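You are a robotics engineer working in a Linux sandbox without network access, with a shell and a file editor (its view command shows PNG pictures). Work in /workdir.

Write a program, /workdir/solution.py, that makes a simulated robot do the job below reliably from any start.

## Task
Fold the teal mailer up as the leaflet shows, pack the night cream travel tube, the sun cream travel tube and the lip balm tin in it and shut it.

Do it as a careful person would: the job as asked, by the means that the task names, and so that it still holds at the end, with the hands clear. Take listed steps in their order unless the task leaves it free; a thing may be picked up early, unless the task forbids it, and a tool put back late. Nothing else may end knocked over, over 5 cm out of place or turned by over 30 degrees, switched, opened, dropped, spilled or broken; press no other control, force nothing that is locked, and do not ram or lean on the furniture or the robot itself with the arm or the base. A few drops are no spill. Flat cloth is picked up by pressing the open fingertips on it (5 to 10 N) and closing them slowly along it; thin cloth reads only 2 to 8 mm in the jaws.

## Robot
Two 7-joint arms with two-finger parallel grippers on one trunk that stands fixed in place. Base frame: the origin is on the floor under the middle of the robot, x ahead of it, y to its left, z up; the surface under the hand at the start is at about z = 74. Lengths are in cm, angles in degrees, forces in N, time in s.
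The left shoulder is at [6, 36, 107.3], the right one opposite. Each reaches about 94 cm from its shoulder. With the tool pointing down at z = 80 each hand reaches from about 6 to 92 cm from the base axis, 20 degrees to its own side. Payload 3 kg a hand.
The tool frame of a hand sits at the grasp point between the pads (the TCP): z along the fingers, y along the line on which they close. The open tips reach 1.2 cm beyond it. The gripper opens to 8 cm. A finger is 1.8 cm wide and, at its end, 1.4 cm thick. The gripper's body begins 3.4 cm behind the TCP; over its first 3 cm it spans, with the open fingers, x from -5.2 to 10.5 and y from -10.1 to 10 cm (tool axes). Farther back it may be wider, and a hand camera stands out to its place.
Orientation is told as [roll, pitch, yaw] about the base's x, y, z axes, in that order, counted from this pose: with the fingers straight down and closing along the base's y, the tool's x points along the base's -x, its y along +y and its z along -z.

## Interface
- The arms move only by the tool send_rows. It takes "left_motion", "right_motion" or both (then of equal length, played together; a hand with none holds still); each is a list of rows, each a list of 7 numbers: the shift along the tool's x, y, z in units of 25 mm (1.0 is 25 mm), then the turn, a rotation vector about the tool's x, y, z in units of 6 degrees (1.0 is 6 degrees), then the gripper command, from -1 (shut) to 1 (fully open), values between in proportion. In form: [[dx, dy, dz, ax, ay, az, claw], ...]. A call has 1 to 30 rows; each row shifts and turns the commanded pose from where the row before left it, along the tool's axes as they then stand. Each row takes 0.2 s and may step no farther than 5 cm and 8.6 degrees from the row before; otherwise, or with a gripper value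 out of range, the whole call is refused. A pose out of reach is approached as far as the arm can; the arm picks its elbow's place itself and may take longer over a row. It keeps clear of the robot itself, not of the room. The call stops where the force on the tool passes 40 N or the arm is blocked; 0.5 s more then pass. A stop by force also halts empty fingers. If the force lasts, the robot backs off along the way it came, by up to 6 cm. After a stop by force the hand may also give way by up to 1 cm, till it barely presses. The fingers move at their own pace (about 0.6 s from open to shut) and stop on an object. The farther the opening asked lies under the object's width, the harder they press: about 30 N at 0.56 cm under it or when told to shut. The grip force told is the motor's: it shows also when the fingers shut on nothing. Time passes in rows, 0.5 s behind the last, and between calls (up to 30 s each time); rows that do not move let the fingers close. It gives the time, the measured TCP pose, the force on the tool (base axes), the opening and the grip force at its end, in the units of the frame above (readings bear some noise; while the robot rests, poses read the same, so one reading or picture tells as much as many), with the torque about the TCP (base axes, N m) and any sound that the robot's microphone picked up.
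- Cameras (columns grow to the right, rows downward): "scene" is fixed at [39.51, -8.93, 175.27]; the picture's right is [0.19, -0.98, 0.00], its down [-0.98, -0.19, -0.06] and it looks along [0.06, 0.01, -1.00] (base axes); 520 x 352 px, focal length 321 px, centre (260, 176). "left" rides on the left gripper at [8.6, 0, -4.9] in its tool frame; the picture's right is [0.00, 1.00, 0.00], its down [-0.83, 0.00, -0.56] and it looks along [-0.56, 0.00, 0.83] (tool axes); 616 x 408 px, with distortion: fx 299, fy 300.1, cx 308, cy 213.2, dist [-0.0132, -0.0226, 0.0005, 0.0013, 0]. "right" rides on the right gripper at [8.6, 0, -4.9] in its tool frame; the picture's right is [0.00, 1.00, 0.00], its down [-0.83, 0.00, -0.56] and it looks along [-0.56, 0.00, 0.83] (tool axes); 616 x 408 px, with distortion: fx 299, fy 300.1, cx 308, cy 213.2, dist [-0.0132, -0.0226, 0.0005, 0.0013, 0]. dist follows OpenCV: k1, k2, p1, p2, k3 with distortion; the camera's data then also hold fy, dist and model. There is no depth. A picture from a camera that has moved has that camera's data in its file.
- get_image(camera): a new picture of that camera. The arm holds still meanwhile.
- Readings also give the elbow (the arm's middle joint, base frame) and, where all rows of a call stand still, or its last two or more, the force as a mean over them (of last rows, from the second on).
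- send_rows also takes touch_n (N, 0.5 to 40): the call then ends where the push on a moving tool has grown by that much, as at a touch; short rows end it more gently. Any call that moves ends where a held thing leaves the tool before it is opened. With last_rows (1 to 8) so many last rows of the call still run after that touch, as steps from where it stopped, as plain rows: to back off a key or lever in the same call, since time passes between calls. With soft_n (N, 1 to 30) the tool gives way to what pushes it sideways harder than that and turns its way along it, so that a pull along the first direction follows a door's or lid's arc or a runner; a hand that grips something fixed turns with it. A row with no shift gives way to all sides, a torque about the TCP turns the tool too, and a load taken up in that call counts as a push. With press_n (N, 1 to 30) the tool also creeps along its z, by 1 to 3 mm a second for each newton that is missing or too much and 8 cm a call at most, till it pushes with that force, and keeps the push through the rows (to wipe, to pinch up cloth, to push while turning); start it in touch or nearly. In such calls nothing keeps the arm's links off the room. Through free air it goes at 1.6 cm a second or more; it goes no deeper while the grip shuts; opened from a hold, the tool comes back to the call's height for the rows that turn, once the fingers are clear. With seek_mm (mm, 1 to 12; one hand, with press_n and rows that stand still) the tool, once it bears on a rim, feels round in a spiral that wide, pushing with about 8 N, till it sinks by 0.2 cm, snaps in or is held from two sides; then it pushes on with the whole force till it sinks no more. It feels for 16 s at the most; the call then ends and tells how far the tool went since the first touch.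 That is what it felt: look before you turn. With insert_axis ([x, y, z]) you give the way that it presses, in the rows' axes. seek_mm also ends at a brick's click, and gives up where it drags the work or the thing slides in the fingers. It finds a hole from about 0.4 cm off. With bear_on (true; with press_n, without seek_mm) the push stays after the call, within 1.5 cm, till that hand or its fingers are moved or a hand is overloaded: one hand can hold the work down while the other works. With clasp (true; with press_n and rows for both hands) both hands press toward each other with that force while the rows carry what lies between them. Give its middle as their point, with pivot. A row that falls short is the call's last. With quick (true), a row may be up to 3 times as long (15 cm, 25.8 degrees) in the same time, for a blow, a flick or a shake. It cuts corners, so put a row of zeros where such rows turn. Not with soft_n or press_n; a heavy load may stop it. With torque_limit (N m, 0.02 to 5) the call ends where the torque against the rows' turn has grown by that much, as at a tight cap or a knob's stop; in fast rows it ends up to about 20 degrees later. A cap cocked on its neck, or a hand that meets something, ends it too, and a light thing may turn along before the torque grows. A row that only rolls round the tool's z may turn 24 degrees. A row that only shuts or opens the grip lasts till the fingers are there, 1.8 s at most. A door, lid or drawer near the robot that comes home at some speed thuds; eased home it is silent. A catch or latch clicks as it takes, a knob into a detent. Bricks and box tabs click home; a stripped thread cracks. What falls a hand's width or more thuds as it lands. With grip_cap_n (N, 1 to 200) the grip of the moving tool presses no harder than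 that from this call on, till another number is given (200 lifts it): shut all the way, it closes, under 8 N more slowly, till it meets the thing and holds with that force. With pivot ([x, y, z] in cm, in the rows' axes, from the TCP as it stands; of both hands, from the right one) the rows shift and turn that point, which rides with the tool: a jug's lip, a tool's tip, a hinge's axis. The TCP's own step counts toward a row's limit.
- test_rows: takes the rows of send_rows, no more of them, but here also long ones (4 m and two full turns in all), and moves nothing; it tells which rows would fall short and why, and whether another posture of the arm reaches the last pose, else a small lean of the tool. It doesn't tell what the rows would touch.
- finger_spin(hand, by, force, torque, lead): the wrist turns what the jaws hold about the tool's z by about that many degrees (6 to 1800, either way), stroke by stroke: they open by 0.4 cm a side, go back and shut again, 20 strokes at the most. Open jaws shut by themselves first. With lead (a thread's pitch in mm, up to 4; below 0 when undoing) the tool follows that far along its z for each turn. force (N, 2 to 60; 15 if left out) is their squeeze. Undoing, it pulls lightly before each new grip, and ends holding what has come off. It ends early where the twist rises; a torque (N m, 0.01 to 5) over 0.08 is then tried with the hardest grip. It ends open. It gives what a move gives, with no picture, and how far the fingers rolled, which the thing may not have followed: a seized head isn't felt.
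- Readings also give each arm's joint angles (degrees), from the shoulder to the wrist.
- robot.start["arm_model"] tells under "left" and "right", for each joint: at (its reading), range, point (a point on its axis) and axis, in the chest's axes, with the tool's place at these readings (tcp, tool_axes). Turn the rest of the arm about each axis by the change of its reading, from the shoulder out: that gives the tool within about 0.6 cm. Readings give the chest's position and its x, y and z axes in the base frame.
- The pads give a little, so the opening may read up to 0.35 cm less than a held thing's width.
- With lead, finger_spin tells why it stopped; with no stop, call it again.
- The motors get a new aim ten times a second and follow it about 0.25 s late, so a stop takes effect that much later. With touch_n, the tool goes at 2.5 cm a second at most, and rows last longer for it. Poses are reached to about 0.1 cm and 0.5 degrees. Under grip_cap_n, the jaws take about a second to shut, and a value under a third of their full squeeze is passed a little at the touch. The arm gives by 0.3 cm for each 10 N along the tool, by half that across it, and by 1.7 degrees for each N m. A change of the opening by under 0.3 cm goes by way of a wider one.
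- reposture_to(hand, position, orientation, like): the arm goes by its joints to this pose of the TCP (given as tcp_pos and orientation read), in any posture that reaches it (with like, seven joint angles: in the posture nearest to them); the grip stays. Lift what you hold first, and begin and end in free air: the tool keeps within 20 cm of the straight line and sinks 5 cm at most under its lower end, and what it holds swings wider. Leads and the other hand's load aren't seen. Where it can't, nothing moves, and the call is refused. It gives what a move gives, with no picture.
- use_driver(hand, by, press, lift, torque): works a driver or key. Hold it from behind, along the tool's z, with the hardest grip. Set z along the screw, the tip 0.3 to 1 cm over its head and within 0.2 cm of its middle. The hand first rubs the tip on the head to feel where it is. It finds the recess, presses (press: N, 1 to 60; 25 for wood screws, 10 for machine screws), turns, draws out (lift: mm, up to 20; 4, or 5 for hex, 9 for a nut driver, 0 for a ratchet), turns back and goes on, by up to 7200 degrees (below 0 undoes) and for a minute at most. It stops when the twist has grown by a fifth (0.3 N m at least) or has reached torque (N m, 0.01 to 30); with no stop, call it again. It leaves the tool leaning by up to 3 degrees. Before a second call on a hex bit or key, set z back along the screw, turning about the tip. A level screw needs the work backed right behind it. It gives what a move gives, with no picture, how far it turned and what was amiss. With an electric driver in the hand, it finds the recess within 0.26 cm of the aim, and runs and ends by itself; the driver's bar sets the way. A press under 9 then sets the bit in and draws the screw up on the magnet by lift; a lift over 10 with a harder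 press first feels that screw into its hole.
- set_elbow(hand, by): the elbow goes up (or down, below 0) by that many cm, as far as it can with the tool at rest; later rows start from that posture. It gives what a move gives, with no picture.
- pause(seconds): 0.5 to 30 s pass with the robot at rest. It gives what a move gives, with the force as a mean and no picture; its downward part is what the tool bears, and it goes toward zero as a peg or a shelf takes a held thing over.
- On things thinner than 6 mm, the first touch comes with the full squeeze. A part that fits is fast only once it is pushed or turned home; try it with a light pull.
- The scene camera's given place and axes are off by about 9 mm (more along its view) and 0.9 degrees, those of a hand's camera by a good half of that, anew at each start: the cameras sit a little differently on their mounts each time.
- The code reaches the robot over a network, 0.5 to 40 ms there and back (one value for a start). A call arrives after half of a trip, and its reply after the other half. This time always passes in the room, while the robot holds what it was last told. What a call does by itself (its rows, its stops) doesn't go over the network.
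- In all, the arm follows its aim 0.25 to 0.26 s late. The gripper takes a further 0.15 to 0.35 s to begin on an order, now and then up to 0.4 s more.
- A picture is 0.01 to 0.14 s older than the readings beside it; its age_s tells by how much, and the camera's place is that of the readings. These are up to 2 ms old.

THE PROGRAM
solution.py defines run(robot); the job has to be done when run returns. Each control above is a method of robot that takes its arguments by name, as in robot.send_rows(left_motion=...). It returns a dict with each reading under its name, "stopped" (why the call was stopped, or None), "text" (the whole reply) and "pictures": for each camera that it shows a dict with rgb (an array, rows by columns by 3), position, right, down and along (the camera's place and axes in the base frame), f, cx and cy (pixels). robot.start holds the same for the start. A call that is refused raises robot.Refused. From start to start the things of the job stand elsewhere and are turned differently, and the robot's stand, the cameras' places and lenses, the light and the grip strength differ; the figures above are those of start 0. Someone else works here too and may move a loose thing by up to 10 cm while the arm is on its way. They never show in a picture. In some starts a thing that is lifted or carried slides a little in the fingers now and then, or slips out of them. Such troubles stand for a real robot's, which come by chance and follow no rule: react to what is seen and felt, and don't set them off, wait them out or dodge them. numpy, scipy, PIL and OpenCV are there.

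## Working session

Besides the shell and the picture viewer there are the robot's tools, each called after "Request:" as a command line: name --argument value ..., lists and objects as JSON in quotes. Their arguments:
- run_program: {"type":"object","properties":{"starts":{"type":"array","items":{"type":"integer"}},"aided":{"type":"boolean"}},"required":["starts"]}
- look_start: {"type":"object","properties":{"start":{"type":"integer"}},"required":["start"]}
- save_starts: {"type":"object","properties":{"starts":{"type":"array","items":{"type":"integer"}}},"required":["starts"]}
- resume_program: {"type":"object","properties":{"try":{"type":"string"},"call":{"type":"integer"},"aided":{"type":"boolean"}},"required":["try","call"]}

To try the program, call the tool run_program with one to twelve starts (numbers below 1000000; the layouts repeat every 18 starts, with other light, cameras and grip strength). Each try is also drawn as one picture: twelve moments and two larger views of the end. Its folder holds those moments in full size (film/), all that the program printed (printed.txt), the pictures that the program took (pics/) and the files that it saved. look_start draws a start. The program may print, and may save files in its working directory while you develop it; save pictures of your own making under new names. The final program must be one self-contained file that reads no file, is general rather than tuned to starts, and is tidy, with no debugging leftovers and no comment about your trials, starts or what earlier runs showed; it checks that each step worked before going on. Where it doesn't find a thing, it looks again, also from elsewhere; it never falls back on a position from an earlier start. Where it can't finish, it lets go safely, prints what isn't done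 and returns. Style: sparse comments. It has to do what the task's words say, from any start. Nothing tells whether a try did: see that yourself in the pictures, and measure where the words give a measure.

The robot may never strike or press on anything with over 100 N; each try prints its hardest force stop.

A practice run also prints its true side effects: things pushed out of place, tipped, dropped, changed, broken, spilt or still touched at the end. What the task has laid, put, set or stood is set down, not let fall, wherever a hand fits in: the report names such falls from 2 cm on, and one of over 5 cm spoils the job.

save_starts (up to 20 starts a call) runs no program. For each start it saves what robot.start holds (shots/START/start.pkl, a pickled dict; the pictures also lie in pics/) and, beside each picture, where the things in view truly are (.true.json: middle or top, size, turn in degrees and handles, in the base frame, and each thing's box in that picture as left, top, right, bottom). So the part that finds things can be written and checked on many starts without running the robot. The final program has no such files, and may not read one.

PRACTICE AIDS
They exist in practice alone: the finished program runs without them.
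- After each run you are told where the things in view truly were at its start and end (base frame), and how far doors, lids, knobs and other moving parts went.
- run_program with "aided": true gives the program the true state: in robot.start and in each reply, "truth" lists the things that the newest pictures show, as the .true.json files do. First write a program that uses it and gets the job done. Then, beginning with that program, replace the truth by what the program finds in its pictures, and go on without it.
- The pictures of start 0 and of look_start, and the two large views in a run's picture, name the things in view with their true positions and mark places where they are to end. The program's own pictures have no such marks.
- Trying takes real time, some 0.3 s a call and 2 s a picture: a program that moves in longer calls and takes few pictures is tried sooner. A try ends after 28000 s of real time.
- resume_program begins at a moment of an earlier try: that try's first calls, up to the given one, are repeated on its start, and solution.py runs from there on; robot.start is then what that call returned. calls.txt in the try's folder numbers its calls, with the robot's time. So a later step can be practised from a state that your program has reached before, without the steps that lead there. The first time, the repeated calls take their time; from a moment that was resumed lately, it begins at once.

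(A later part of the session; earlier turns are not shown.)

```bash
cd /workdir; sed -n 1,420p /tmp/final.py
```

```text
"""Folds the mailer, packs the three items into it and shuts it. Lengths in cm, angles in degrees."""
import re
from itertools import product

import cv2
import numpy as np
from scipy.ndimage import map_coordinates
from scipy.optimize import nnls
from scipy.spatial.transform import Rotation
from scipy.stats import siegelslopes

X, Y, Z = np.eye(3)
DOWN = np.diag([-1.0, 1.0, -1.0])
SIDE = {'left': 1, 'right': -1}
OTHER = {'left': 'right', 'right': 'left'}

# Points of the finger ends in the tool frame; the camera is on the side of TRAIL.
TIP = np.array([0, 0, 1.23])
LEAD = np.array([-0.88, 0, 1.23])
TRAIL = np.array([0.88, 0, 1.23])
CAMERA_AT = np.array([8.6, 0, -4.9])
CAMERA_AXES = np.array([[0, -.827, -.562], [1, 0, 0], [0, -.562, .827]])


class Trouble(Exception):
    """A step went wrong; it may be tried again."""


class GiveUp(Exception):
    """The job cannot be finished."""


def vec(*a):
    return np.array(a, float)


def norm(a):
    return float(np.linalg.norm(a))


def unit(a):
    return np.asarray(a, float) / norm(a)


def cos(a):
    return np.cos(np.radians(a))


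def sin(a):
    return np.sin(np.radians(a))


def wrap(a):
    return (a + 180) % 360 - 180


def heading(d):
    return float(np.degrees(np.arctan2(d[1], d[0])))


def level(a):
    return vec(cos(a), sin(a), 0)


def from_rotvec(v):
    return cv2.Rodrigues(np.radians(np.asarray(v, float)))[0]


def rot(axis, deg):
    return from_rotvec(unit(axis) * deg)


def rotvec(R):
    return np.degrees(Rotation.from_matrix(R).as_rotvec())


def lean(out, deg=0, roll=0):
    """Tool axes: camera towards out, wrist leaning that way by deg and sideways by roll."""
    out = unit(out)
    return rot(np.cross(Z, out), deg) @ np.column_stack([out, np.cross(out, Z), -Z]) @ rot(X, roll)


def split(R, hand):
    """A tool orientation as its yaw, within the range of that wrist, and its tilt."""
    axis = np.cross(Z, -R[:, 2])
    tilt = np.zeros(3) if norm(axis) < 1e-9 else unit(axis) * np.degrees(np.arctan2(norm(axis), -R[2, 2]))
    middle = -76 * SIDE[hand]
    return np.r_[middle + wrap(heading(-from_rotvec(-tilt) @ R[:, 0]) - middle), tilt]


def join(q):
    return from_rotvec(q[1:]) @ rot(Z, q[0]) @ DOWN


def eased(p, R, width):
    """Poses that come down on this one ever more slowly."""
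    return [(p + z * Z, R, width) for z in (2.6, 1.2, .45, .1, 0)]


class Frame:
    """A level frame; that of the mailer also holds the angles of its creases."""

    def __init__(self, origin, yaw, angles=None):
        self.origin, self.yaw, self.R = np.array(origin, float), float(wrap(yaw)), rot(Z, yaw)
        self.angles = angles or {}

    def world(self, p):
        return self.origin + np.asarray(p, float) @ self.R.T

    def local(self, p):
        return (np.asarray(p, float) - self.origin) @ self.R

    def put(self, p, R, width=None, point=TIP):
        """The tool pose that brings a point of the tool to p."""
        R = self.R @ R
        return self.world(p) - R @ point, R, width

    def turned(self, about, deg):
        return Frame(about + rot(Z, deg) @ (self.origin - about), self.yaw + deg, self.angles)

    def angle(self, name):
        return self.angles.get(name, 0)

    def moved(self, shift):
        return Frame(self.origin + shift, self.yaw, self.angles)

    def bent(self, angles):
        return Frame(self.origin, self.yaw, {**self.angles, **angles})


class Hands:
    def __init__(self, robot):
        self.robot, self.read = robot, dict(robot.start)
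        self.aim = {h: self.pose(h) for h in SIDE}
        self.grip = {h: self.width(h) for h in SIDE}
        self.loads, self.clicks = {}, 0

    def pose(self, h):
        R = Rotation.from_euler('xyz', self.read[h + '_orientation'], degrees=True).as_matrix()
        return vec(*self.read[h + '_tcp_pos']), R @ DOWN

    def point(self, h, point=TIP):
        p, R = self.pose(h)
        return p + R @ point

    def force(self, h):
        return vec(*self.read[h + '_ft_force'])

    def width(self, h):
        return self.read[h + '_gripper_width']

    def call(self, name, **args):
        try:
            reply = getattr(self.robot, name)(**args)
        except self.robot.Refused as refusal:
            raise Trouble(str(refusal))
        self.read.update(reply)
        self.clicks += reply['text'].count('click')
        return reply

    def plan(self, ways, step, turn):
        """Cuts the ways between poses into steps of one row each."""
        now = {h: (self.aim[h][0], split(self.aim[h][1], h), self.grip[h]) for h in ways}
        steps = {h: [] for h in ways}
        for goals in zip(*ways.values()):
            new = {h: (np.array(p, float), split(R, h), now[h][2] if w is None else w) for h, (p, R, w) in zip(ways, goals)}
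            n = max(max(norm(new[h][0] - now[h][0]) / step, norm(new[h][1] - now[h][1]) / turn) for h in ways)
            n = max(1, int(np.ceil(n - 1e-6)))
            for h in ways:
                (p0, q0, _), (p1, q1, w) = now[h], new[h]
                steps[h] += [(p0 + (p1 - p0) * t, join(q0 + (q1 - q0) * t), w) for t in np.arange(1, n + 1) / n]
            now = new
        return steps

    def rows(self, h, steps):
        rows, (p0, R0) = [], self.aim[h]
        for p, R, w in steps:
            rows.append([*map(float, R0.T @ (p - p0) / 2.5), *map(float, rotvec(R0.T @ R) / 6), float(np.clip(w / 4 - 1, -1, 1))])
            p0, R0 = p, R
        return rows

    def move(self, ways, step=3.0, turn=7.0, miss=3.0, may_stop=False, jolts=2, **options):
        """Plays poses (position, axes, opening) with one hand or both; False if an allowed stop ended them."""
        steps = self.plan(ways, step, turn)
        self.loads = {h: load for h, load in self.loads.items() if h not in ways}
        for i in range(0, len(next(iter(steps.values()))), 30):
            part = {h: steps[h][i:i + 30] for h in ways}
            reply = self.call('send_rows', **{h + '_motion': self.rows(h, part[h]) for h in ways}, **options)
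            off = max(norm(self.pose(h)[0] - part[h][-1][0]) for h in ways)
            cut = reply['stopped'] or off > (.4 if 'out of reach' in reply['text'] else 2) and 'press_n' not in options
            for h in ways:
                self.aim[h], self.grip[h] = self.pose(h) if cut or 'press_n' in options else part[h][-1][:2], part[h][-1][2]
            jolt = re.search(r'row (\d+) \((\w+) hand\): the force on the tool passed', reply['stopped'] or '')
            if jolts and jolt and jolt[2] in self.loads:
                self.aim[jolt[2]] = self.pose(jolt[2])
                self.press(jolt[2], self.loads[jolt[2]])
                rest = {h: steps[h][i + min(int(jolt[1]), len(part[h])) - 1:] for h in ways}
                return self.move(rest, step, turn, miss, may_stop, jolts - 1, **options)
            if reply['stopped'] and not (may_stop or 'touch_n' in options):
                raise Trouble(reply['stopped'])
            if cut and not reply['stopped'] and max(norm(self.aim[h][0] - ways[h][-1][0]) for h in ways) > miss:
                raise Trouble('a pose was out of reach')
            if cut:
                return not reply['stopped']
        return True

    def go(self, h, *poses, **options):
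        return self.move({h: poses}, **options)

    def stay(self, h, rows, width=None, may_stop=False, **options):
        """Rows that stand still; if a jolt ends them, they are played again."""
        for last in (False, False, True):
            if self.go(h, *[(*self.aim[h], width)] * rows, may_stop=may_stop or not last, **options):
                return

    def pressing(self, h, force):
        """Options for a push straight down; the arm gives twice as much along the tool as across it."""
        return {'press_n': force, 'insert_axis': unit(-self.aim[h][1][2] * (1, 1, 2)).tolist()}

    def press(self, h, force, rows=7, may_stop=False):
        """The push stays until the hand is moved, and is renewed if a jolt ends it."""
        self.stay(h, rows, may_stop=may_stop, **self.pressing(h, force))
        self.loads[h] = force

    def away(self, shifts, **options):
        """Moves hands off what they touch."""
        self.move({h: [(self.aim[h][0] + d, self.aim[h][1], None)] for h, d in shifts.items()}, miss=np.inf, **options)
        for h in shifts:
            self.aim[h] = self.pose(h)

    def straighten(self, h, p, R):
        """Takes up the pose as read; an arm that has wound itself up or is stuck goes back to its plain posture."""
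        plain = vec(20, -5, -7, 129, 0, 56, -76)
        if norm(self.pose(h)[0] - self.aim[h][0]) > .15 or norm(rotvec(self.pose(h)[1].T @ self.aim[h][1])) > .45:
            self.aim[h] = self.pose(h)
        if norm(self.pose(h)[0] - p) > 3 or max(abs(self.read[h + '_joint angles'] - plain)[[0, 2, 4]]) > 40:
            orientation = Rotation.from_matrix(R @ DOWN).as_euler('xyz', degrees=True)
            self.call('reposture_to', hand=h, position=p.tolist(), orientation=orientation.tolist(), like=plain.tolist())
            self.aim[h] = self.pose(h)


def mirrored(half):
    return half + [(-x, y) for x, y in half[::-1]]


def side_panels(s):
    def part(parent, hinge, outline):
        return parent, (s * hinge, 0), s * X, [(s * x, y) for x, y in outline]

    ear = [(9, 5.9), (14.2, 5.9), (14.2, 9.2), (11.9, 10.8), (9, 10.9)]
    return {('front ear', s): part('front', 9, [(x, -y) for x, y in ear]),
            ('back ear', s): part('back', 9, ear),
            ('outer', s): part('base', 9.33, [(9.33, -5.8), (14.82, -5.8), (14.82, 5.8), (9.33, 5.8)]),
            ('top', s): part(('outer', s), 14.82, [(14.82, -5.4), (15.5, -5.4), (15.5, 5.4), (14.82, 5.4)]),
            ('inner', s): part(('top', s), 15.5, [(15.5, -5.3), (20.8, -5.05), (20.8, 5.05), (15.5, 5.3)]),
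            ('wing', s): part('lid', 8.2, [(8.2, 11.2), (10.3, 12.3), (11.65, 13.9), (12.75, 15.9), (12.75, 19.8), (8.2, 21.5)])}


# The flat blank: x to the right, y towards the lid. Each panel: parent, point on its crease, way out from it, outline.
PANELS = {
    'base': (None, None, None, mirrored([(9.33, -5.65), (9.33, 5.65)])),
    'front': ('base', (0, -5.65), -Y, mirrored([(.01, -10), (.8, -10.35), (1.1, -11.1), (9, -11.1), (9, -5.65)])),
    'back': ('base', (0, 5.65), Y, mirrored([(9, 5.65), (9, 11.15)])),
    'lid': ('back', (0, 11.15), Y, mirrored([(8.2, 11.15), (8.2, 22.1)])),
    'tuck': ('lid', (0, 22.1), Y, mirrored([(7.7, 22.1), (7.7, 25.4), (7.05, 26.35), (6.1, 27)])),
    **side_panels(1), **side_panels(-1)}


def folded(angles):
    """For each panel, the turn and shift that take it from the flat blank to its folded place."""
    places = {}
    for name, (parent, crease, out, _) in PANELS.items():
        R, t = places.get(parent, (np.eye(3), np.zeros(3)))
        if angles.get(name):
            c, turn = vec(*crease, .15), from_rotvec((out[1] * angles[name], -out[0] * angles[name], 0))
            R, t = R @ turn, t + R @ (c - turn @ c)
        places[name] = R, t
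    return places


class View:
    """A hand camera's picture; fix is the error of that camera's mount (turn, shift, focal scale)."""

    def __init__(self, hand, picture, width, fix):
        self.hand, self.fix, self.data = hand, fix, picture
        self.rgb = cv2.GaussianBlur(np.asarray(picture['rgb'], np.float32), (0, 0), .7)
        self.size = self.rgb.shape[1::-1]
        self.axes = np.column_stack([picture[k] for k in ('right', 'down', 'along')])
        self.free = np.zeros(self.rgb.shape[:2], np.uint8)
        self.free[4:-4, 4:-4] = 1
        for s in (1, -1):
            finger = [(x, s * (width / 2 + y), z) for x in (-1.5, 1.5) for y, z in ((-.5, 1.7), (2, 1.7), (3.4, -1.5), (3.4, -3), (-.5, -3))]
            self.paint(self.free, cv2.convexHull(np.float32(self.lens((np.array(finger) - CAMERA_AT) @ CAMERA_AXES))), 0)
        r, g, b = self.rgb.transpose(2, 0, 1)
        self.teal = ((g - r > .1 * (g + r) + 2) & (b - r > .04 * (b + r))).astype(np.uint8)
        self.solid = filled(self.teal)
        self.gap = distance(1 - self.solid) - distance(self.solid) + self.solid - .5

    @staticmethod
    def paint(image, outline, value):
        cv2.fillPoly(image, [np.int32(np.clip(outline, -2000, 2000).reshape(-1, 2) * 16)], value, shift=4)

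    def pose(self):
        return self.data['position'] + self.axes @ self.fix[3:6], self.axes @ from_rotvec(self.fix[:3])

    def lens(self, q):
        d = self.data
        x, y = (np.clip(q[..., i] / np.maximum(q[..., 2], 1e-3), -1.4, 1.4) for i in (0, 1))
        k1, k2, p1, p2, k3 = d.get('dist', np.zeros(5))
        rr = np.minimum(x * x + y * y, 2)
        k = (1 + rr * (k1 + rr * (k2 + rr * k3))) * (1 + self.fix[6] / 100)
        return np.stack([d['cx'] + d['f'] * (x * k + 2 * p1 * x * y + p2 * (rr + 2 * x * x)),
                         d['cy'] + d.get('fy', d['f']) * (y * k + 2 * p2 * x * y + p1 * (rr + 2 * y * y))], -1) - .5

    def project(self, points):
        at, axes = self.pose()
        return self.lens((points - at) @ axes)

    @staticmethod
    def sample(image, pixels):
        return map_coordinates(image, [pixels[..., 1], pixels[..., 0]], np.float32, order=1)

    def cast(self, pixels, z):
        """Where the rays through these pixels meet the height z."""
        d, (at, axes), k = self.data, self.pose(), 1 + self.fix[6] / 100
        K = np.array([[d['f'] * k, 0, d['cx']], [0, d.get('fy', d['f']) * k, d['cy']], [0, 0, 1]])
        flat = cv2.undistortPoints(np.float64(pixels).reshape(-1, 1, 2) + .5, K, np.float64(d.get('dist', np.zeros(5))))[:, 0]
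        rays = np.column_stack([flat, np.ones(len(flat))]) @ axes.T
        return at + rays * ((z - at[2]) / np.minimum(rays[:, 2], -.05))[:, None]


def distance(mask):
    return cv2.distanceTransform(np.uint8(mask), cv2.DIST_L2, cv2.DIST_MASK_PRECISE)


def disc(size):
    return cv2.getStructuringElement(cv2.MORPH_ELLIPSE, (size, size))


def filled(mask):
    mask = cv2.morphologyEx(mask, cv2.MORPH_CLOSE, disc(5))
    return cv2.drawContours(mask, cv2.findContours(mask, cv2.RETR_EXTERNAL, cv2.CHAIN_APPROX_SIMPLE)[0], -1, 1, -1)


def along_outline(outline, step=.6):
    corners = np.array(outline + outline[:1], float)
    return np.vstack([a + (b - a) * (np.arange(n)[:, None] + .5) / n
                      for a, b in zip(corners, corners[1:]) for n in [int(norm(b - a) / step) + 1]])


def inside_outline(outline, step=2.2):
    corners = np.float32(outline)
    spans = [np.arange(a + ((b - a) % step) / 2, b, step) for a, b in zip(corners.min(0), corners.max(0))]
    return np.array([(x, y) for x in spans[0] for y in spans[1] if cv2.pointPolygonTest(corners, (float(x), float(y)), False) >= 0]).reshape(-1, 2)


CORNERS = {name: np.array(panel[3], float) for name, panel in PANELS.items()}
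BORDERS = {name: along_outline(panel[3]) for name, panel in PANELS.items()}
FACES = {name: inside_outline(panel[3]) for name, panel in PANELS.items()}
CONTENTS = np.array(list(product((-7.5, 7.5), (-5.5, 5.5), (.3, 2.5))))


def spots(box, which, eye=None):
    """Points of the panels in the base frame; with eye, on the faces that are turned to it."""
    out = []
    for name, (R, t) in folded(box.angles).items():
        R, t = box.R @ R, box.world(t)
        z = .15 if eye is None else .3 * (R[:, 2] @ (eye - t) > 0)
        out.append(which[name] @ R[:, :2].T + z * R[:, 2] + t)
    return out


def drawn(view, box):
    panels = spots(box, CORNERS, view.pose()[0])
    pixels, image = view.project(np.vstack(panels)), np.zeros_like(view.free)
    for outline in np.split(pixels, np.cumsum([len(p) for p in panels])[:-1]):
        view.paint(image, outline, 1)
    return filled(image)


def mismatch(views, box, scale=None):
    """The share of the mailer's outline area on which pictures and model disagree; what lies in it may have any colour."""
    wrong = area = 0
    for view in views:
        model = drawn(view, box)
        near = cv2.dilate(model, np.ones((61, 61))) if scale is None else np.ones_like(model)
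        if box.angle(('top', -1)) > 60:
            view.paint(near, cv2.convexHull(np.float32(view.project(box.world(CONTENTS)))), 0)
        wrong += np.minimum(abs(view.gap[((model ^ view.solid) & view.free & near) > 0]) / 3, 1).sum()
        area += (model & view.free).sum()
    return wrong / (scale or max(area, 1))


def search(views, box, reach, turns, step):
    """The place within reach where most of the model falls on teal."""
    grid = np.arange(-reach, reach + .01, step)
    shifts = np.array([(x, y, 0) for x in grid for y in grid])
    best = (-np.inf, box)
    for turn in turns:
        turned = box.turned(box.origin, turn)
        points, score = np.vstack(spots(turned, FACES))[None] + shifts[:, None], 0
        for view in views:
            pixels = np.clip(view.project(points), 0, np.subtract(view.size, 1)).astype(int)
            score = score + np.where(view.free, view.solid, .6)[pixels[..., 1], pixels[..., 0]].mean(1)
        score = score - 2e-4 * np.linalg.norm(shifts, axis=1) - 2e-5 * abs(turn)
        best = max(best, (score.max(), turned.moved(shifts[score.argmax()])), key=lambda b: b[0])
    return best[1]


def scan(views, box, names):
    """Tries each crease through its whole range."""
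    for name in names:
        now = box.angles.get(name, 0)
        tries = [box.bent({name: a}) for a in [now, *range(-15, 125, 15)]]
        box = min(tries, key=lambda b: mismatch(views, b, 1) + .6 * abs(b.angles[name] - now))
    return box


def refine(views, box, names=(), fixes=(), widths=(8, 5, 3, 2, 1.2, .8, .8, .8), height=0):
    """Lays the model's outline on the pictures'; fixes are camera errors to be found along with it."""
```

```bash
cd /workdir; sed -n 420,800p /tmp/final.py
```

```text
    """Lays the model's outline on the pictures'; fixes are camera errors to be found along with it."""
    start = np.r_[box.origin, box.yaw, [box.angles.get(n, 0) for n in names], np.ravel(fixes)]
    prior = np.r_[start[:4 + len(names)], np.zeros(7 * len(fixes))]
    spread = np.r_[20, 20, max(height, 1e-3), 30, [8] * len(names), [.6, .6, .6, .6, .6, .6, .3] * len(fixes)]

    def made(p):
        for fix, new in zip(fixes, p[4 + len(names):].reshape(-1, 7)):
            fix[:] = new
        return Frame(p[:3], p[3], {**box.angles, **dict(zip(names, p[4:]))})

    def pixels(b):
        return [v.project(np.vstack(spots(b, BORDERS, v.pose()[0]))) for v in views]

    p = start
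    for width in widths:
        b = made(p)
        used = [(v.sample(distance(drawn(v, b)), uv) < 1.7) & (v.sample(v.free, uv) > .99) for v, uv in zip(views, pixels(b))]

        def misses(q):
            return np.concatenate([v.sample(v.gap, uv[u]) for v, uv, u in zip(views, pixels(made(q)), used)])

        r = misses(p)
        steps = np.minimum(spread / 8, np.r_[.1, .1, .1, .3, np.ones(len(p) - 4)])
        J = np.column_stack([(misses(p + d) - r) / d.sum() for d in np.diag(steps)])
        w = .3 / (1 + (r / width) ** 2) ** 2
        p = p - np.linalg.solve(J.T @ (w[:, None] * J) + np.diag(spread ** -2.), J.T @ (w * r) + (p - prior) / spread ** 2)
    box = made(p)
    box.fit = float(np.mean(abs(r) < 1.5)) if len(r) > 40 else 0
    return box


def locate(views, box, names=()):
    """The mailer's place and the angles of the named creases, starting from where it is thought to be."""
    found = refine(views, box, names)
    if found.fit < .85 or mismatch(views, found) > .01:
        coarse = search(views, search(views, box, 13.5, range(-48, 49, 8), 1.5), 1.5, range(-6, 7, 3), .5)
        for start in (found, refine(views, coarse, widths=(5, 3, 2, 1.2))):
            other = refine(views, scan(views, start, names), names)
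            found = min(found, other, key=lambda b: mismatch(views, b, 1))
    found.misfit = mismatch(views, found)
    return found


def best_fit(views, guesses, names):
    """The best of the guesses once refined; where none fits well, the best of a wider search."""
    found = min((refine(views, guess, names) for guess in guesses), key=lambda box: mismatch(views, box, 1))
    if found.fit < .8 or mismatch(views, found) > .012:
        found = min(found, locate(views, found, names), key=lambda box: mismatch(views, box, 1))
    found.misfit = mismatch(views, found)
    return found


class Table:
    """The near edge of the table top and the room on it, told by the colour around the blank."""
    STEP, CORNER = .25, vec(15, -80)

    def __init__(self, views, box, items):
        self.z = box.origin[2]
        cells = np.stack(np.meshgrid(np.arange(380), np.arange(640), indexing='ij'), -1) * self.STEP + self.CORNER
        points, bare, seen = np.dstack([cells, np.full(cells.shape[:2], self.z)]), 0, 0
        for view in views:
            off = distance(1 - drawn(view, box))
            ring = (off > 8) & (off < 45) & (view.free > 0)
            if ring.sum() > 2000:
                tint = np.log(cv2.GaussianBlur(view.rgb, (0, 0), 1) + 8)
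                tint -= np.median(tint[ring], 0)
                alike = np.linalg.norm(tint - tint.mean(2, keepdims=True), axis=2) < .05
                pixels = view.project(points)
                shown = view.sample(view.free, pixels) > .5
                bare, seen = bare + shown * view.sample(np.uint8(alike), pixels), seen + shown
        parts = cv2.connectedComponentsWithStats(cv2.morphologyEx(np.uint8(bare > .45 * seen), cv2.MORPH_OPEN, disc(7)))
        top = np.isin(parts[1], 1 + np.flatnonzero(parts[2][1:, cv2.CC_STAT_AREA] * self.STEP ** 2 > 150))
        loose = np.zeros(top.shape, np.uint8)
        for outline in spots(box, CORNERS):
            View.paint(loose, self.cell(outline)[:, ::-1], 1)
        loose = cv2.dilate(loose, disc(7))
        for item in items:
            cv2.circle(loose, np.int32(self.cell(item.origin)[::-1]), int(8 / self.STEP), 1, -1)
        first = top.argmax(0)
        use = np.flatnonzero((first > 3) & (abs(cells[0, :, 1]) < 45))
        use = use[(loose[first[use] - 3, use] == 0) & (seen[first[use] - 3, use] > 0)]
        if len(use) < 60:
            raise Trouble('the table edge was not found')
        slope, x = siegelslopes(cells[first[use], use, 0] - self.STEP / 2, cells[0, use, 1])
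        self.edge = Frame((x, 0, self.z), -np.degrees(np.arctan(slope)))
        before = self.edge.local(points)[..., 0] < 1
        clear = cv2.morphologyEx(top | loose | before, cv2.MORPH_CLOSE, disc(15))
        self.clear, self.support = distance(clear) * self.STEP, distance(clear & ~before) * self.STEP

    def cell(self, p):
        return (np.asarray(p)[..., :2] - self.CORNER) / self.STEP

    def room(self, points, standing=False):
        """The distance to the nearest fixed thing or table end; with standing, also to the near edge."""
        cells = self.cell(points).reshape(-1, 2)
        return map_coordinates(self.support if standing else self.clear, cells.T, order=1)


def ring(radius, centre, u, v):
    return [centre + radius * (u * cos(a) + v * sin(a)) for a in range(0, 360, 20)]


def golden(r, g, b):
    return r - b > .27 * (r + b) + 3


def violet(r, g, b):
    return b - g > .1 * (b + g) + 3


# The coloured part of each item, lying with its cap towards x; the colour test; the width in the jaws.
TUBE = np.array(ring(1.25, vec(2.9, 0, 1.27), Y, Z)[:10] + [(-5, -1.9, .1), (-5, 1.9, .1)])
TIN = np.array(ring(2.2, .1 * Z, X, Y) + ring(2.2, 1.75 * Z, X, Y))
ITEMS = {'lip balm tin': (TIN, golden, 4.3), 'sun cream tube': (TUBE, golden, 2.9), 'night cream tube': (TUBE, violet, 2.9)}
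AREAS = {'lip balm tin': 15, 'sun cream tube': 22, 'night cream tube': 22}


def coloured(view, name):
    r, g, b = view.rgb.transpose(2, 0, 1)
    return filled(cv2.morphologyEx(np.uint8(ITEMS[name][1](r, g, b) & (r > g) & (view.free > 0)), cv2.MORPH_OPEN, disc(3)))


def shape(points):
    """The convex outline of points seen from above, its middle and the heading of its long axis."""
    outline = cv2.convexHull(np.float32(points[:, :2]))
    m = cv2.moments(outline)
    return outline, vec(m['m10'], m['m01'], 0) / max(m['m00'], 1e-6), heading((m['mu20'] - m['mu02'], 2 * m['mu11'])) / 2


def sightings(view, name, floor):
    """The places at which coloured patches could be this item, with their likeness."""
    model, eye, z = ITEMS[name][0], view.pose()[0], floor + 1
    inside = cv2.erode(view.free, disc(5))
    for contour in cv2.findContours(coloured(view, name), cv2.RETR_EXTERNAL, cv2.CHAIN_APPROX_NONE)[0]:
        pixels = contour[:, 0]
        if cv2.contourArea(contour) < 120 or not inside[pixels[:, 1], pixels[:, 0]].all():
            continue
        seen, middle, axis = shape(view.cast(pixels, z))
        options = []
        for yaw in (axis, axis + 180) if model is TUBE else (0,):
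            item = Frame(middle + floor * Z, yaw)
            for _ in range(4):
                rays = item.world(model) - eye
                outline, centre, long = shape(eye + rays * ((z - eye[2]) / rays[:, 2])[:, None])
                item = item.moved(middle - centre).turned(middle, wrap(2 * (axis - long)) / 2 if model is TUBE else 0)
            both = cv2.intersectConvexConvex(seen, outline)[0]
            item.likeness = both / (cv2.contourArea(seen) + cv2.contourArea(outline) - both)
            item.range = norm(item.origin - eye) ** 2 / (eye[2] - floor)
            options.append((view.sample(view.rgb[..., 2], view.project(item.world([(4.2, 0, 1.6), (4.6, 0, 1.6)]))).mean(), item))
        yield max(options, key=lambda option: option[0])[1]


def find_item(views, name, floor):
    found = [item for view in views for item in sightings(view, name, floor) if item.likeness > .77 and item.origin[0] < 84]
    return max(found, key=lambda item: item.likeness - item.range / 300, default=None)


# Places on the right half of the flat blank where a finger can push: x, y, outward heading.
RIM = [(7, -11.1, -90), (14.2, -8.4, 0), (18.3, -5.17, -87), (20.8, 0, 0), (18.3, 5.17, 87), (14.2, 8.4, 0),
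       (12.75, 17.8, 0), (10.9, 20.5, 69), (7.7, 24.4, 0), (4.5, 27, 90)]
RIM += [(-x, y, 180 - a) for x, y, a in RIM]
MIDDLE = vec(0, 5.5, 0)


def centred(middle, yaw):
    return Frame(middle - rot(Z, yaw) @ MIDDLE, yaw)


def between(a, b, t):
    return centred((1 - t) * a.world(MIDDLE) + t * b.world(MIDDLE), a.yaw + t * wrap(b.yaw - a.yaw))


def pusher(h, frames, place, table):
    """The heading of the camera for this hand at a rim place; None where it has no room or reach."""
    x, y, a = place
    tips = np.array([f.world(vec(x, y, 0) + 1.4 * level(a)) for f in frames])
    reach = np.linalg.norm(tips[:, :2] - (6, 36 * SIDE[h]), axis=1)
    if table.room(tips).min() < 1.8 or reach.min() < 28 or reach.max() > 78:
        return None
    camera = a if abs(wrap(frames[1].yaw + a - 90 * SIDE[h])) < 100 else a + 180
    corners = vec(x, y, 0) + 1.4 * level(a) + np.array([(10, 0, 0), (3, 10, 0), (3, -10, 0), (-3, 10, 0), (-3, -10, 0)]) @ rot(Z, camera).T
    return camera if min(table.room(f.world(corners)).min() for f in frames) > .3 else None


def push_places(box, goal, table):
    """The two rim places from which the blank is best pushed to goal, with their cost."""
    frames = [between(box, goal, t) for t in (0, .5, 1)]
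    rooms = [table.room(np.vstack(spots(between(box, goal, t), CORNERS))).min() for t in np.linspace(0, 1, 7)]
    best = (np.inf, None)
    if min(rooms) < min(rooms[0] - .1, 2):
        return best
    shift, spin, radius = goal.world(MIDDLE) - box.world(MIDDLE), np.radians(wrap(goal.yaw - box.yaw)), 13.5
    loads = [unit(np.r_[(shift @ f.R)[:2], radius * spin]) for f in frames]
    usable = [[(*place, camera) for place in RIM if (camera := pusher(h, frames, place, table)) is not None] for h in SIDE]
    for left, right in product(*usable):
        ends = np.array([f.world([[*left[:2], 0], [*right[:2], 0]]) for f in frames])
        span = norm(ends[0, 0] - ends[0, 1])
        slant = max(abs(wrap(heading(a - b) - 90)) for a, b in ends)
        if span < 22 or slant > 75:
            continue
        for cone in (3, 10, 17, 24, 31):
            pushes = [(vec(x, y, 0) - MIDDLE, -level(a + c)) for x, y, a, _ in (left, right) for c in (-cone, cone)]
            A = np.array([[f[0], f[1], np.cross(p, f)[2] / radius] for p, f in pushes]).T
            fits = [nnls(A, w) for w in loads]
            if max(r for _, r in fits) < .02:
                cost = cone + max(slant - 50, 0) + 8 * max(x.sum() for x, _ in fits) + 30 * (span < 26)
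                best = min(best, (cost, {'left': left, 'right': right}), key=lambda b: b[0])
                break
    return best


def plan_push(box, goal, table):
    """The next stroke: the blank is turned where there is most room, then brought to goal."""
    turn, now, end = wrap(goal.yaw - box.yaw), box.world(MIDDLE), goal.world(MIDDLE)
    aside = end + max(49 - end[0], 0) * X
    plans = []
    for most in (60, 45, 30, 15, 0):
        part = np.clip(turn, -most, most)
        for to in (end if abs(turn - part) < 4 else aside, vec(aside[0], *now[1:]), now):
            if abs(part) > 3 or norm(to - now) > (3 if to is not end else .2):
                cost, places = push_places(box, centred(to, box.yaw + part), table)
                plans.append((cost + .6 * abs(turn - part) + 15 * (to is not end) + norm(to - end), centred(to, box.yaw + part), places))
    cost, to, places = min(plans, key=lambda plan: plan[0], default=(0, None, None))
    if places is None:
        raise Trouble('there is no room to push the blank')
    return to, places


def push_blank(H, box, goal, places):
    """Two fingertips, just clear of the table, push the flat blank by its rim; opposed ones leave it play, lest it buckle."""
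    play = .2 * max(-cos(places['left'][2] - places['right'][2]), 0)

    def poses(t, off, z):
        f = between(box, goal, t)
        return {h: f.put(vec(x, y, z[h]) + (off + play + .88) * level(a), lean(level(camera)), 0) for h, (x, y, a, camera) in places.items()}

    hover = {h: .4 for h in SIDE}
    high, low = poses(0, 1, {h: 9 for h in SIDE}), poses(0, 1, hover)
    H.move({h: [high[h], *eased(*low[h])] for h in SIDE})
    n = int(np.ceil(max(norm(poses(1, 0, hover)[h][0] - poses(0, 0, hover)[h][0]) for h in SIDE) / 3))
    for i, (t, off) in enumerate([(0, 1), (0, 1), (0, 0)] + [(i / n, 0) for i in range(1, n + 1)]):
        heights = {h: box.local(H.point(h))[2] for h in SIDE}
        if any(heights[h] > .22 and H.force(h)[2] > 2.5 for h in SIDE):
            break
        for h in SIDE:
            hover[h] -= (.9 if i == 0 else .4) * (heights[h] - .115 - .02 * max(H.force(h)[2] - 1, 0))
        if not H.move({h: [p] for h, p in poses(t, off, hover).items()}, step=.55 if off == 0 else .08, may_stop=True):
            break
    H.away({h: 9 * Z for h in SIDE})


def hold(H, h, box, p, R, width, force, up=10):
    """Presses the card to the table."""
    p = vec(*p)
    H.go(h, box.put(p + up * Z, R, width, TRAIL), *eased(*box.put(p + .3 * Z, R, width, TRAIL)))
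    H.go(h, box.put(p - .08 * Z, R, width, TRAIL), step=.05, may_stop=True)
    H.press(h, force)
    H.go(h, (H.aim[h][0] + .017 * H.force(h) * (1, 1, 0), H.aim[h][1], None), may_stop=True, **H.pressing(h, force))
    H.press(h, force, 2)


def arc(out, a, r, x=0):
    """The place on the outside of the front or back wall, raised by a, at r from its crease."""
    return out * (5.65 + r * cos(a) + .15 * sin(a)) + x * X + Z * (.15 + r * sin(a) - .15 * cos(a))


def fold_front(H, box):
    """The wall juts out over the table edge; a finger gets under it and folds it well past upright."""
    near = np.interp(box.origin[0], [39.3, 43.7], [1, 0])
    tilt, radius, depth = 33 - 18 * near, 4.6 + .25 * near, 1.9 + 1.3 * near
    H.go('right', *[box.put((0, -5.65 - r, z), lean(-Y, t), 4, LEAD)
                    for r, z, t in ((7.3, 8, .7 * tilt), (7.3, -depth, .75 * tilt), (radius, -depth, tilt))])
    hold(H, 'left', box, (0, 1.3, .3), lean(Y, 33), 8, 16)
    way = [box.put(arc(-Y, a, np.interp(a, [0, 40, 140], [radius, 4.55, 4.4])),
                   lean(-Y, np.interp(a, [0, 30, 70, 140], [tilt + 2, 42 - 22 * near, 43, 42])), 4, LEAD) for a in range(0, 144, 6)]
    H.go('right', box.put((0, -5.65 - radius, -1), lean(-Y, tilt), 4, LEAD), *way[:5], step=.25)
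    H.go('right', *way[5:], step=1)
    H.go('right', *way[:11:-2], box.put((0, -10, 9), lean(-Y, 25), 4, LEAD))
    H.away({'left': 12 * Z})
    H.away({'left': box.R @ vec(-20, 0, 8)})


def pinch_front(H, h, box, x, tilt=0, depth=2.6):
    """Grips the front wall at x, which must be off the thumb notch, as a finger would wedge in that."""
    R, y = lean(-SIDE[h] * X, tilt), -5.65 - max(1.05, 3 * cos(box.angle('front')))
    H.go(h, box.put((x - 4 * SIDE[h], y - 1, 17), R, 5), box.put((x, y, 10), R, 5), box.put((x, y, 5.6 - depth), R, 5))
    H.go(h, box.put((x, -5.65, 5.6 - depth), R, 3), step=.5)
    H.stay(h, 4, 0)
    if not .08 < H.width(h) < .9:
        raise Trouble('the front wall is not alone between the fingers')


def hold_front(H, h, box, x, tilt=25, depth=2.6):
    pinch_front(H, h, box, x, tilt, depth)
    H.press(h, 10, 6)


def tipped(box, pose, point, axis, deg):
    """A pose turned about a line of the mailer's frame."""
    c, R = box.world(point), rot(box.R @ axis, deg)
    return c + R @ (pose[0] - c), R @ pose[1], None


def swung(box, pose, crease, deg):
    return tipped(box, pose, (0, crease, .15), X, deg)


def release_front(H, h, box, loose, lift=.5):
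    """A loose wall is led back before the fingers open, so that it does not shove the blank."""
    back = 16 * loose
    H.go(h, swung(box, (H.aim[h][0] + lift * Z, H.aim[h][1]), -5.65, back), turn=4, may_stop=True)
    H.stay(h, 3, 4)
    H.away({h: rot(box.R @ X, back) @ Z * 10})


def drag(H, box, goal, loose):
    """Slides the mailer to goal by its front wall."""
    pinch_front(H, 'left', box, -2.6)
    grip = box.local(H.aim['left'][0]), box.R.T @ H.aim['left'][1]
    turn, n = wrap(goal.yaw - box.yaw), 2 + int(abs(wrap(goal.yaw - box.yaw)) / 4.5 + norm(goal.origin - box.origin) / 4)
    frames = [Frame(box.origin + (goal.origin - box.origin) * t, box.yaw + turn * t) for t in np.linspace(0, 1, n)]
    H.go('left', *[f.put(grip[0] + .25 * Z, grip[1], 0, 0 * Z) for f in frames], goal.put(*grip, 0, 0 * Z))
    release_front(H, 'left', goal, loose, 0)


def fold_back(H, box):
    """The left hand tips the blank on its side so that a right finger gets under the tuck, which levers the back wall over."""
    angles = np.arange(max(box.angle('back') - 14, 5.3), 140, 4.)
    way = [box.put(arc(Y, a, np.interp(a, [6, 25, 85, 125], [19.4, 19.8, 19.5, 17]), np.interp(a, [45, 115], [-3.5, 4])),
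                   lean(-Y, -np.interp(a, [6, 45, 85, 136], [50, 40, 32, 22])), 0, TRAIL) for a in angles]
    p, R, _ = way[0]
    p = p + box.R @ Y * 3.6
    H.go('right', (p + 12 * Z, R, 0), (p, R, 0))
    if box.angle('back') < 15:
        pinch_front(H, 'left', box, -5, 30, 2.6)
        low = swung(box, H.aim['left'], -5.65, 92 - box.angle('front'))
        H.go('left', low, *[tipped(box, low, (14.5, 0, 0), Y, a) for a in (7, 15)], turn=4)
        H.go('right', way[0], step=1)
        H.go('left', tipped(box, low, (14.5, 0, 0), Y, 7), (low[0] + .2 * Z, *low[1:]), turn=4)
        H.stay('left', 3, 4)
        H.away({'left': box.R @ vec(-2, -3, 10)})
    hold(H, 'left', box, (-15, -1.5, .3), lean(-X, 33), 4.5, 14, up=14)
    H.go('right', *way, miss=12)
    H.stay('right', 14)
    reached = np.argmin([norm(p - H.aim['right'][0]) for p, _, _ in way])
    H.go('right', *[pose for pose, a in zip(way, angles[:reached]) if a > 58][::-2], box.put((-2, 21, 19), lean(-Y, -25), 0, TRAIL))
    H.away({'left': box.R @ vec(-4, 0, 12)})


def back_ear_way(box, s):
    """The outer finger of the open hand sweeps the ear round while the hand swings clear of the lid."""
    way, wall = [], box.angle('back')
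    flat = (5.3, min(4.77 + (3.05 * cos(wall) - 1.15) / sin(wall), 1.3 + 9 * cos(wall) / sin(wall)), 3.2, 90, 8, 18, 2.6)
    for x, y, z, swing, tilt, roll, width in (
            (14.2, 9.6, 9, 0, 30, 6, 4), (13.3, 9.3, 2.3, 0, 30, 6, 4), (13.2, 5.6, 2.3, 5, 28, 8, 4), (12.6, 4.1, 2.4, 25, 24, 10, 4),
            (11.5, 3.1, 2.5, 50, 14, 10, 4), (9.9, 2.8, 2.6, 75, 6, 10, 2.6), (8.2, 3.0, 2.7, 90, 5, 13, 2.6), (6.1, 3.8, 2.8, 90, 6, 18, 2.6),
            *[flat] * 12, (6.3, 3.6, 3, 90, 6, 18, 2.6), (9.5, 3, 3, 90, 5, 10, 2.6), (10, 2.5, 9, 90, 4, 5, 2.6)):
        R = lean(vec(s * cos(swing), -sin(swing), 0), tilt, -s * roll)
        way.append(box.put((s * x, y, z), R, width, vec(0, -s * width / 2, 1.23)))
    return way


def front_ear_way(box, s):
    """The shut fingers sweep the ear round almost to the front wall and keep it there a while."""
    way = [vec(9, -5.65) + 3.4 * vec(cos(e), sin(e)) + vec(sin(e), -cos(e)) * (.15 + 1.4 * abs(sin(e)) + .9 * abs(cos(e))) for e in range(0, 166, 15)]
    start, end = way[0] - (0, 1.8), vec(11.8, -2.4)
    low = [across(box, s, *p, 2.9, 25, 0, 0) for p in (start, *way, *[way[-1]] * 12, way[9], way[7], end)]
    return [across(box, s, *start, 9.9, 25, 0, 0), *low, across(box, s, *end, 9.9, 25, 0, 0)]


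def across(box, s, x, y, z, tilt, width, edge):
    """Fingers closing across a side wall; the point is edge inwards of the middle between their tips."""
    return box.put((s * x, y, z), lean(-Y, 0, -s * tilt), width, vec(0, s * edge, 1.23))


def raise_way(box, s, angles):
    return [across(box, s, 9.33 + 10.8 * cos(a) + .15 * sin(a), np.interp(a, [20, 70], [-3.1, -1.5]),
                   .15 + 10.8 * sin(a) - .15 * cos(a), np.interp(a, [8, 30], [25, 35]), 0, 1.4) for a in angles]


def lift_side(H, h, box):
```

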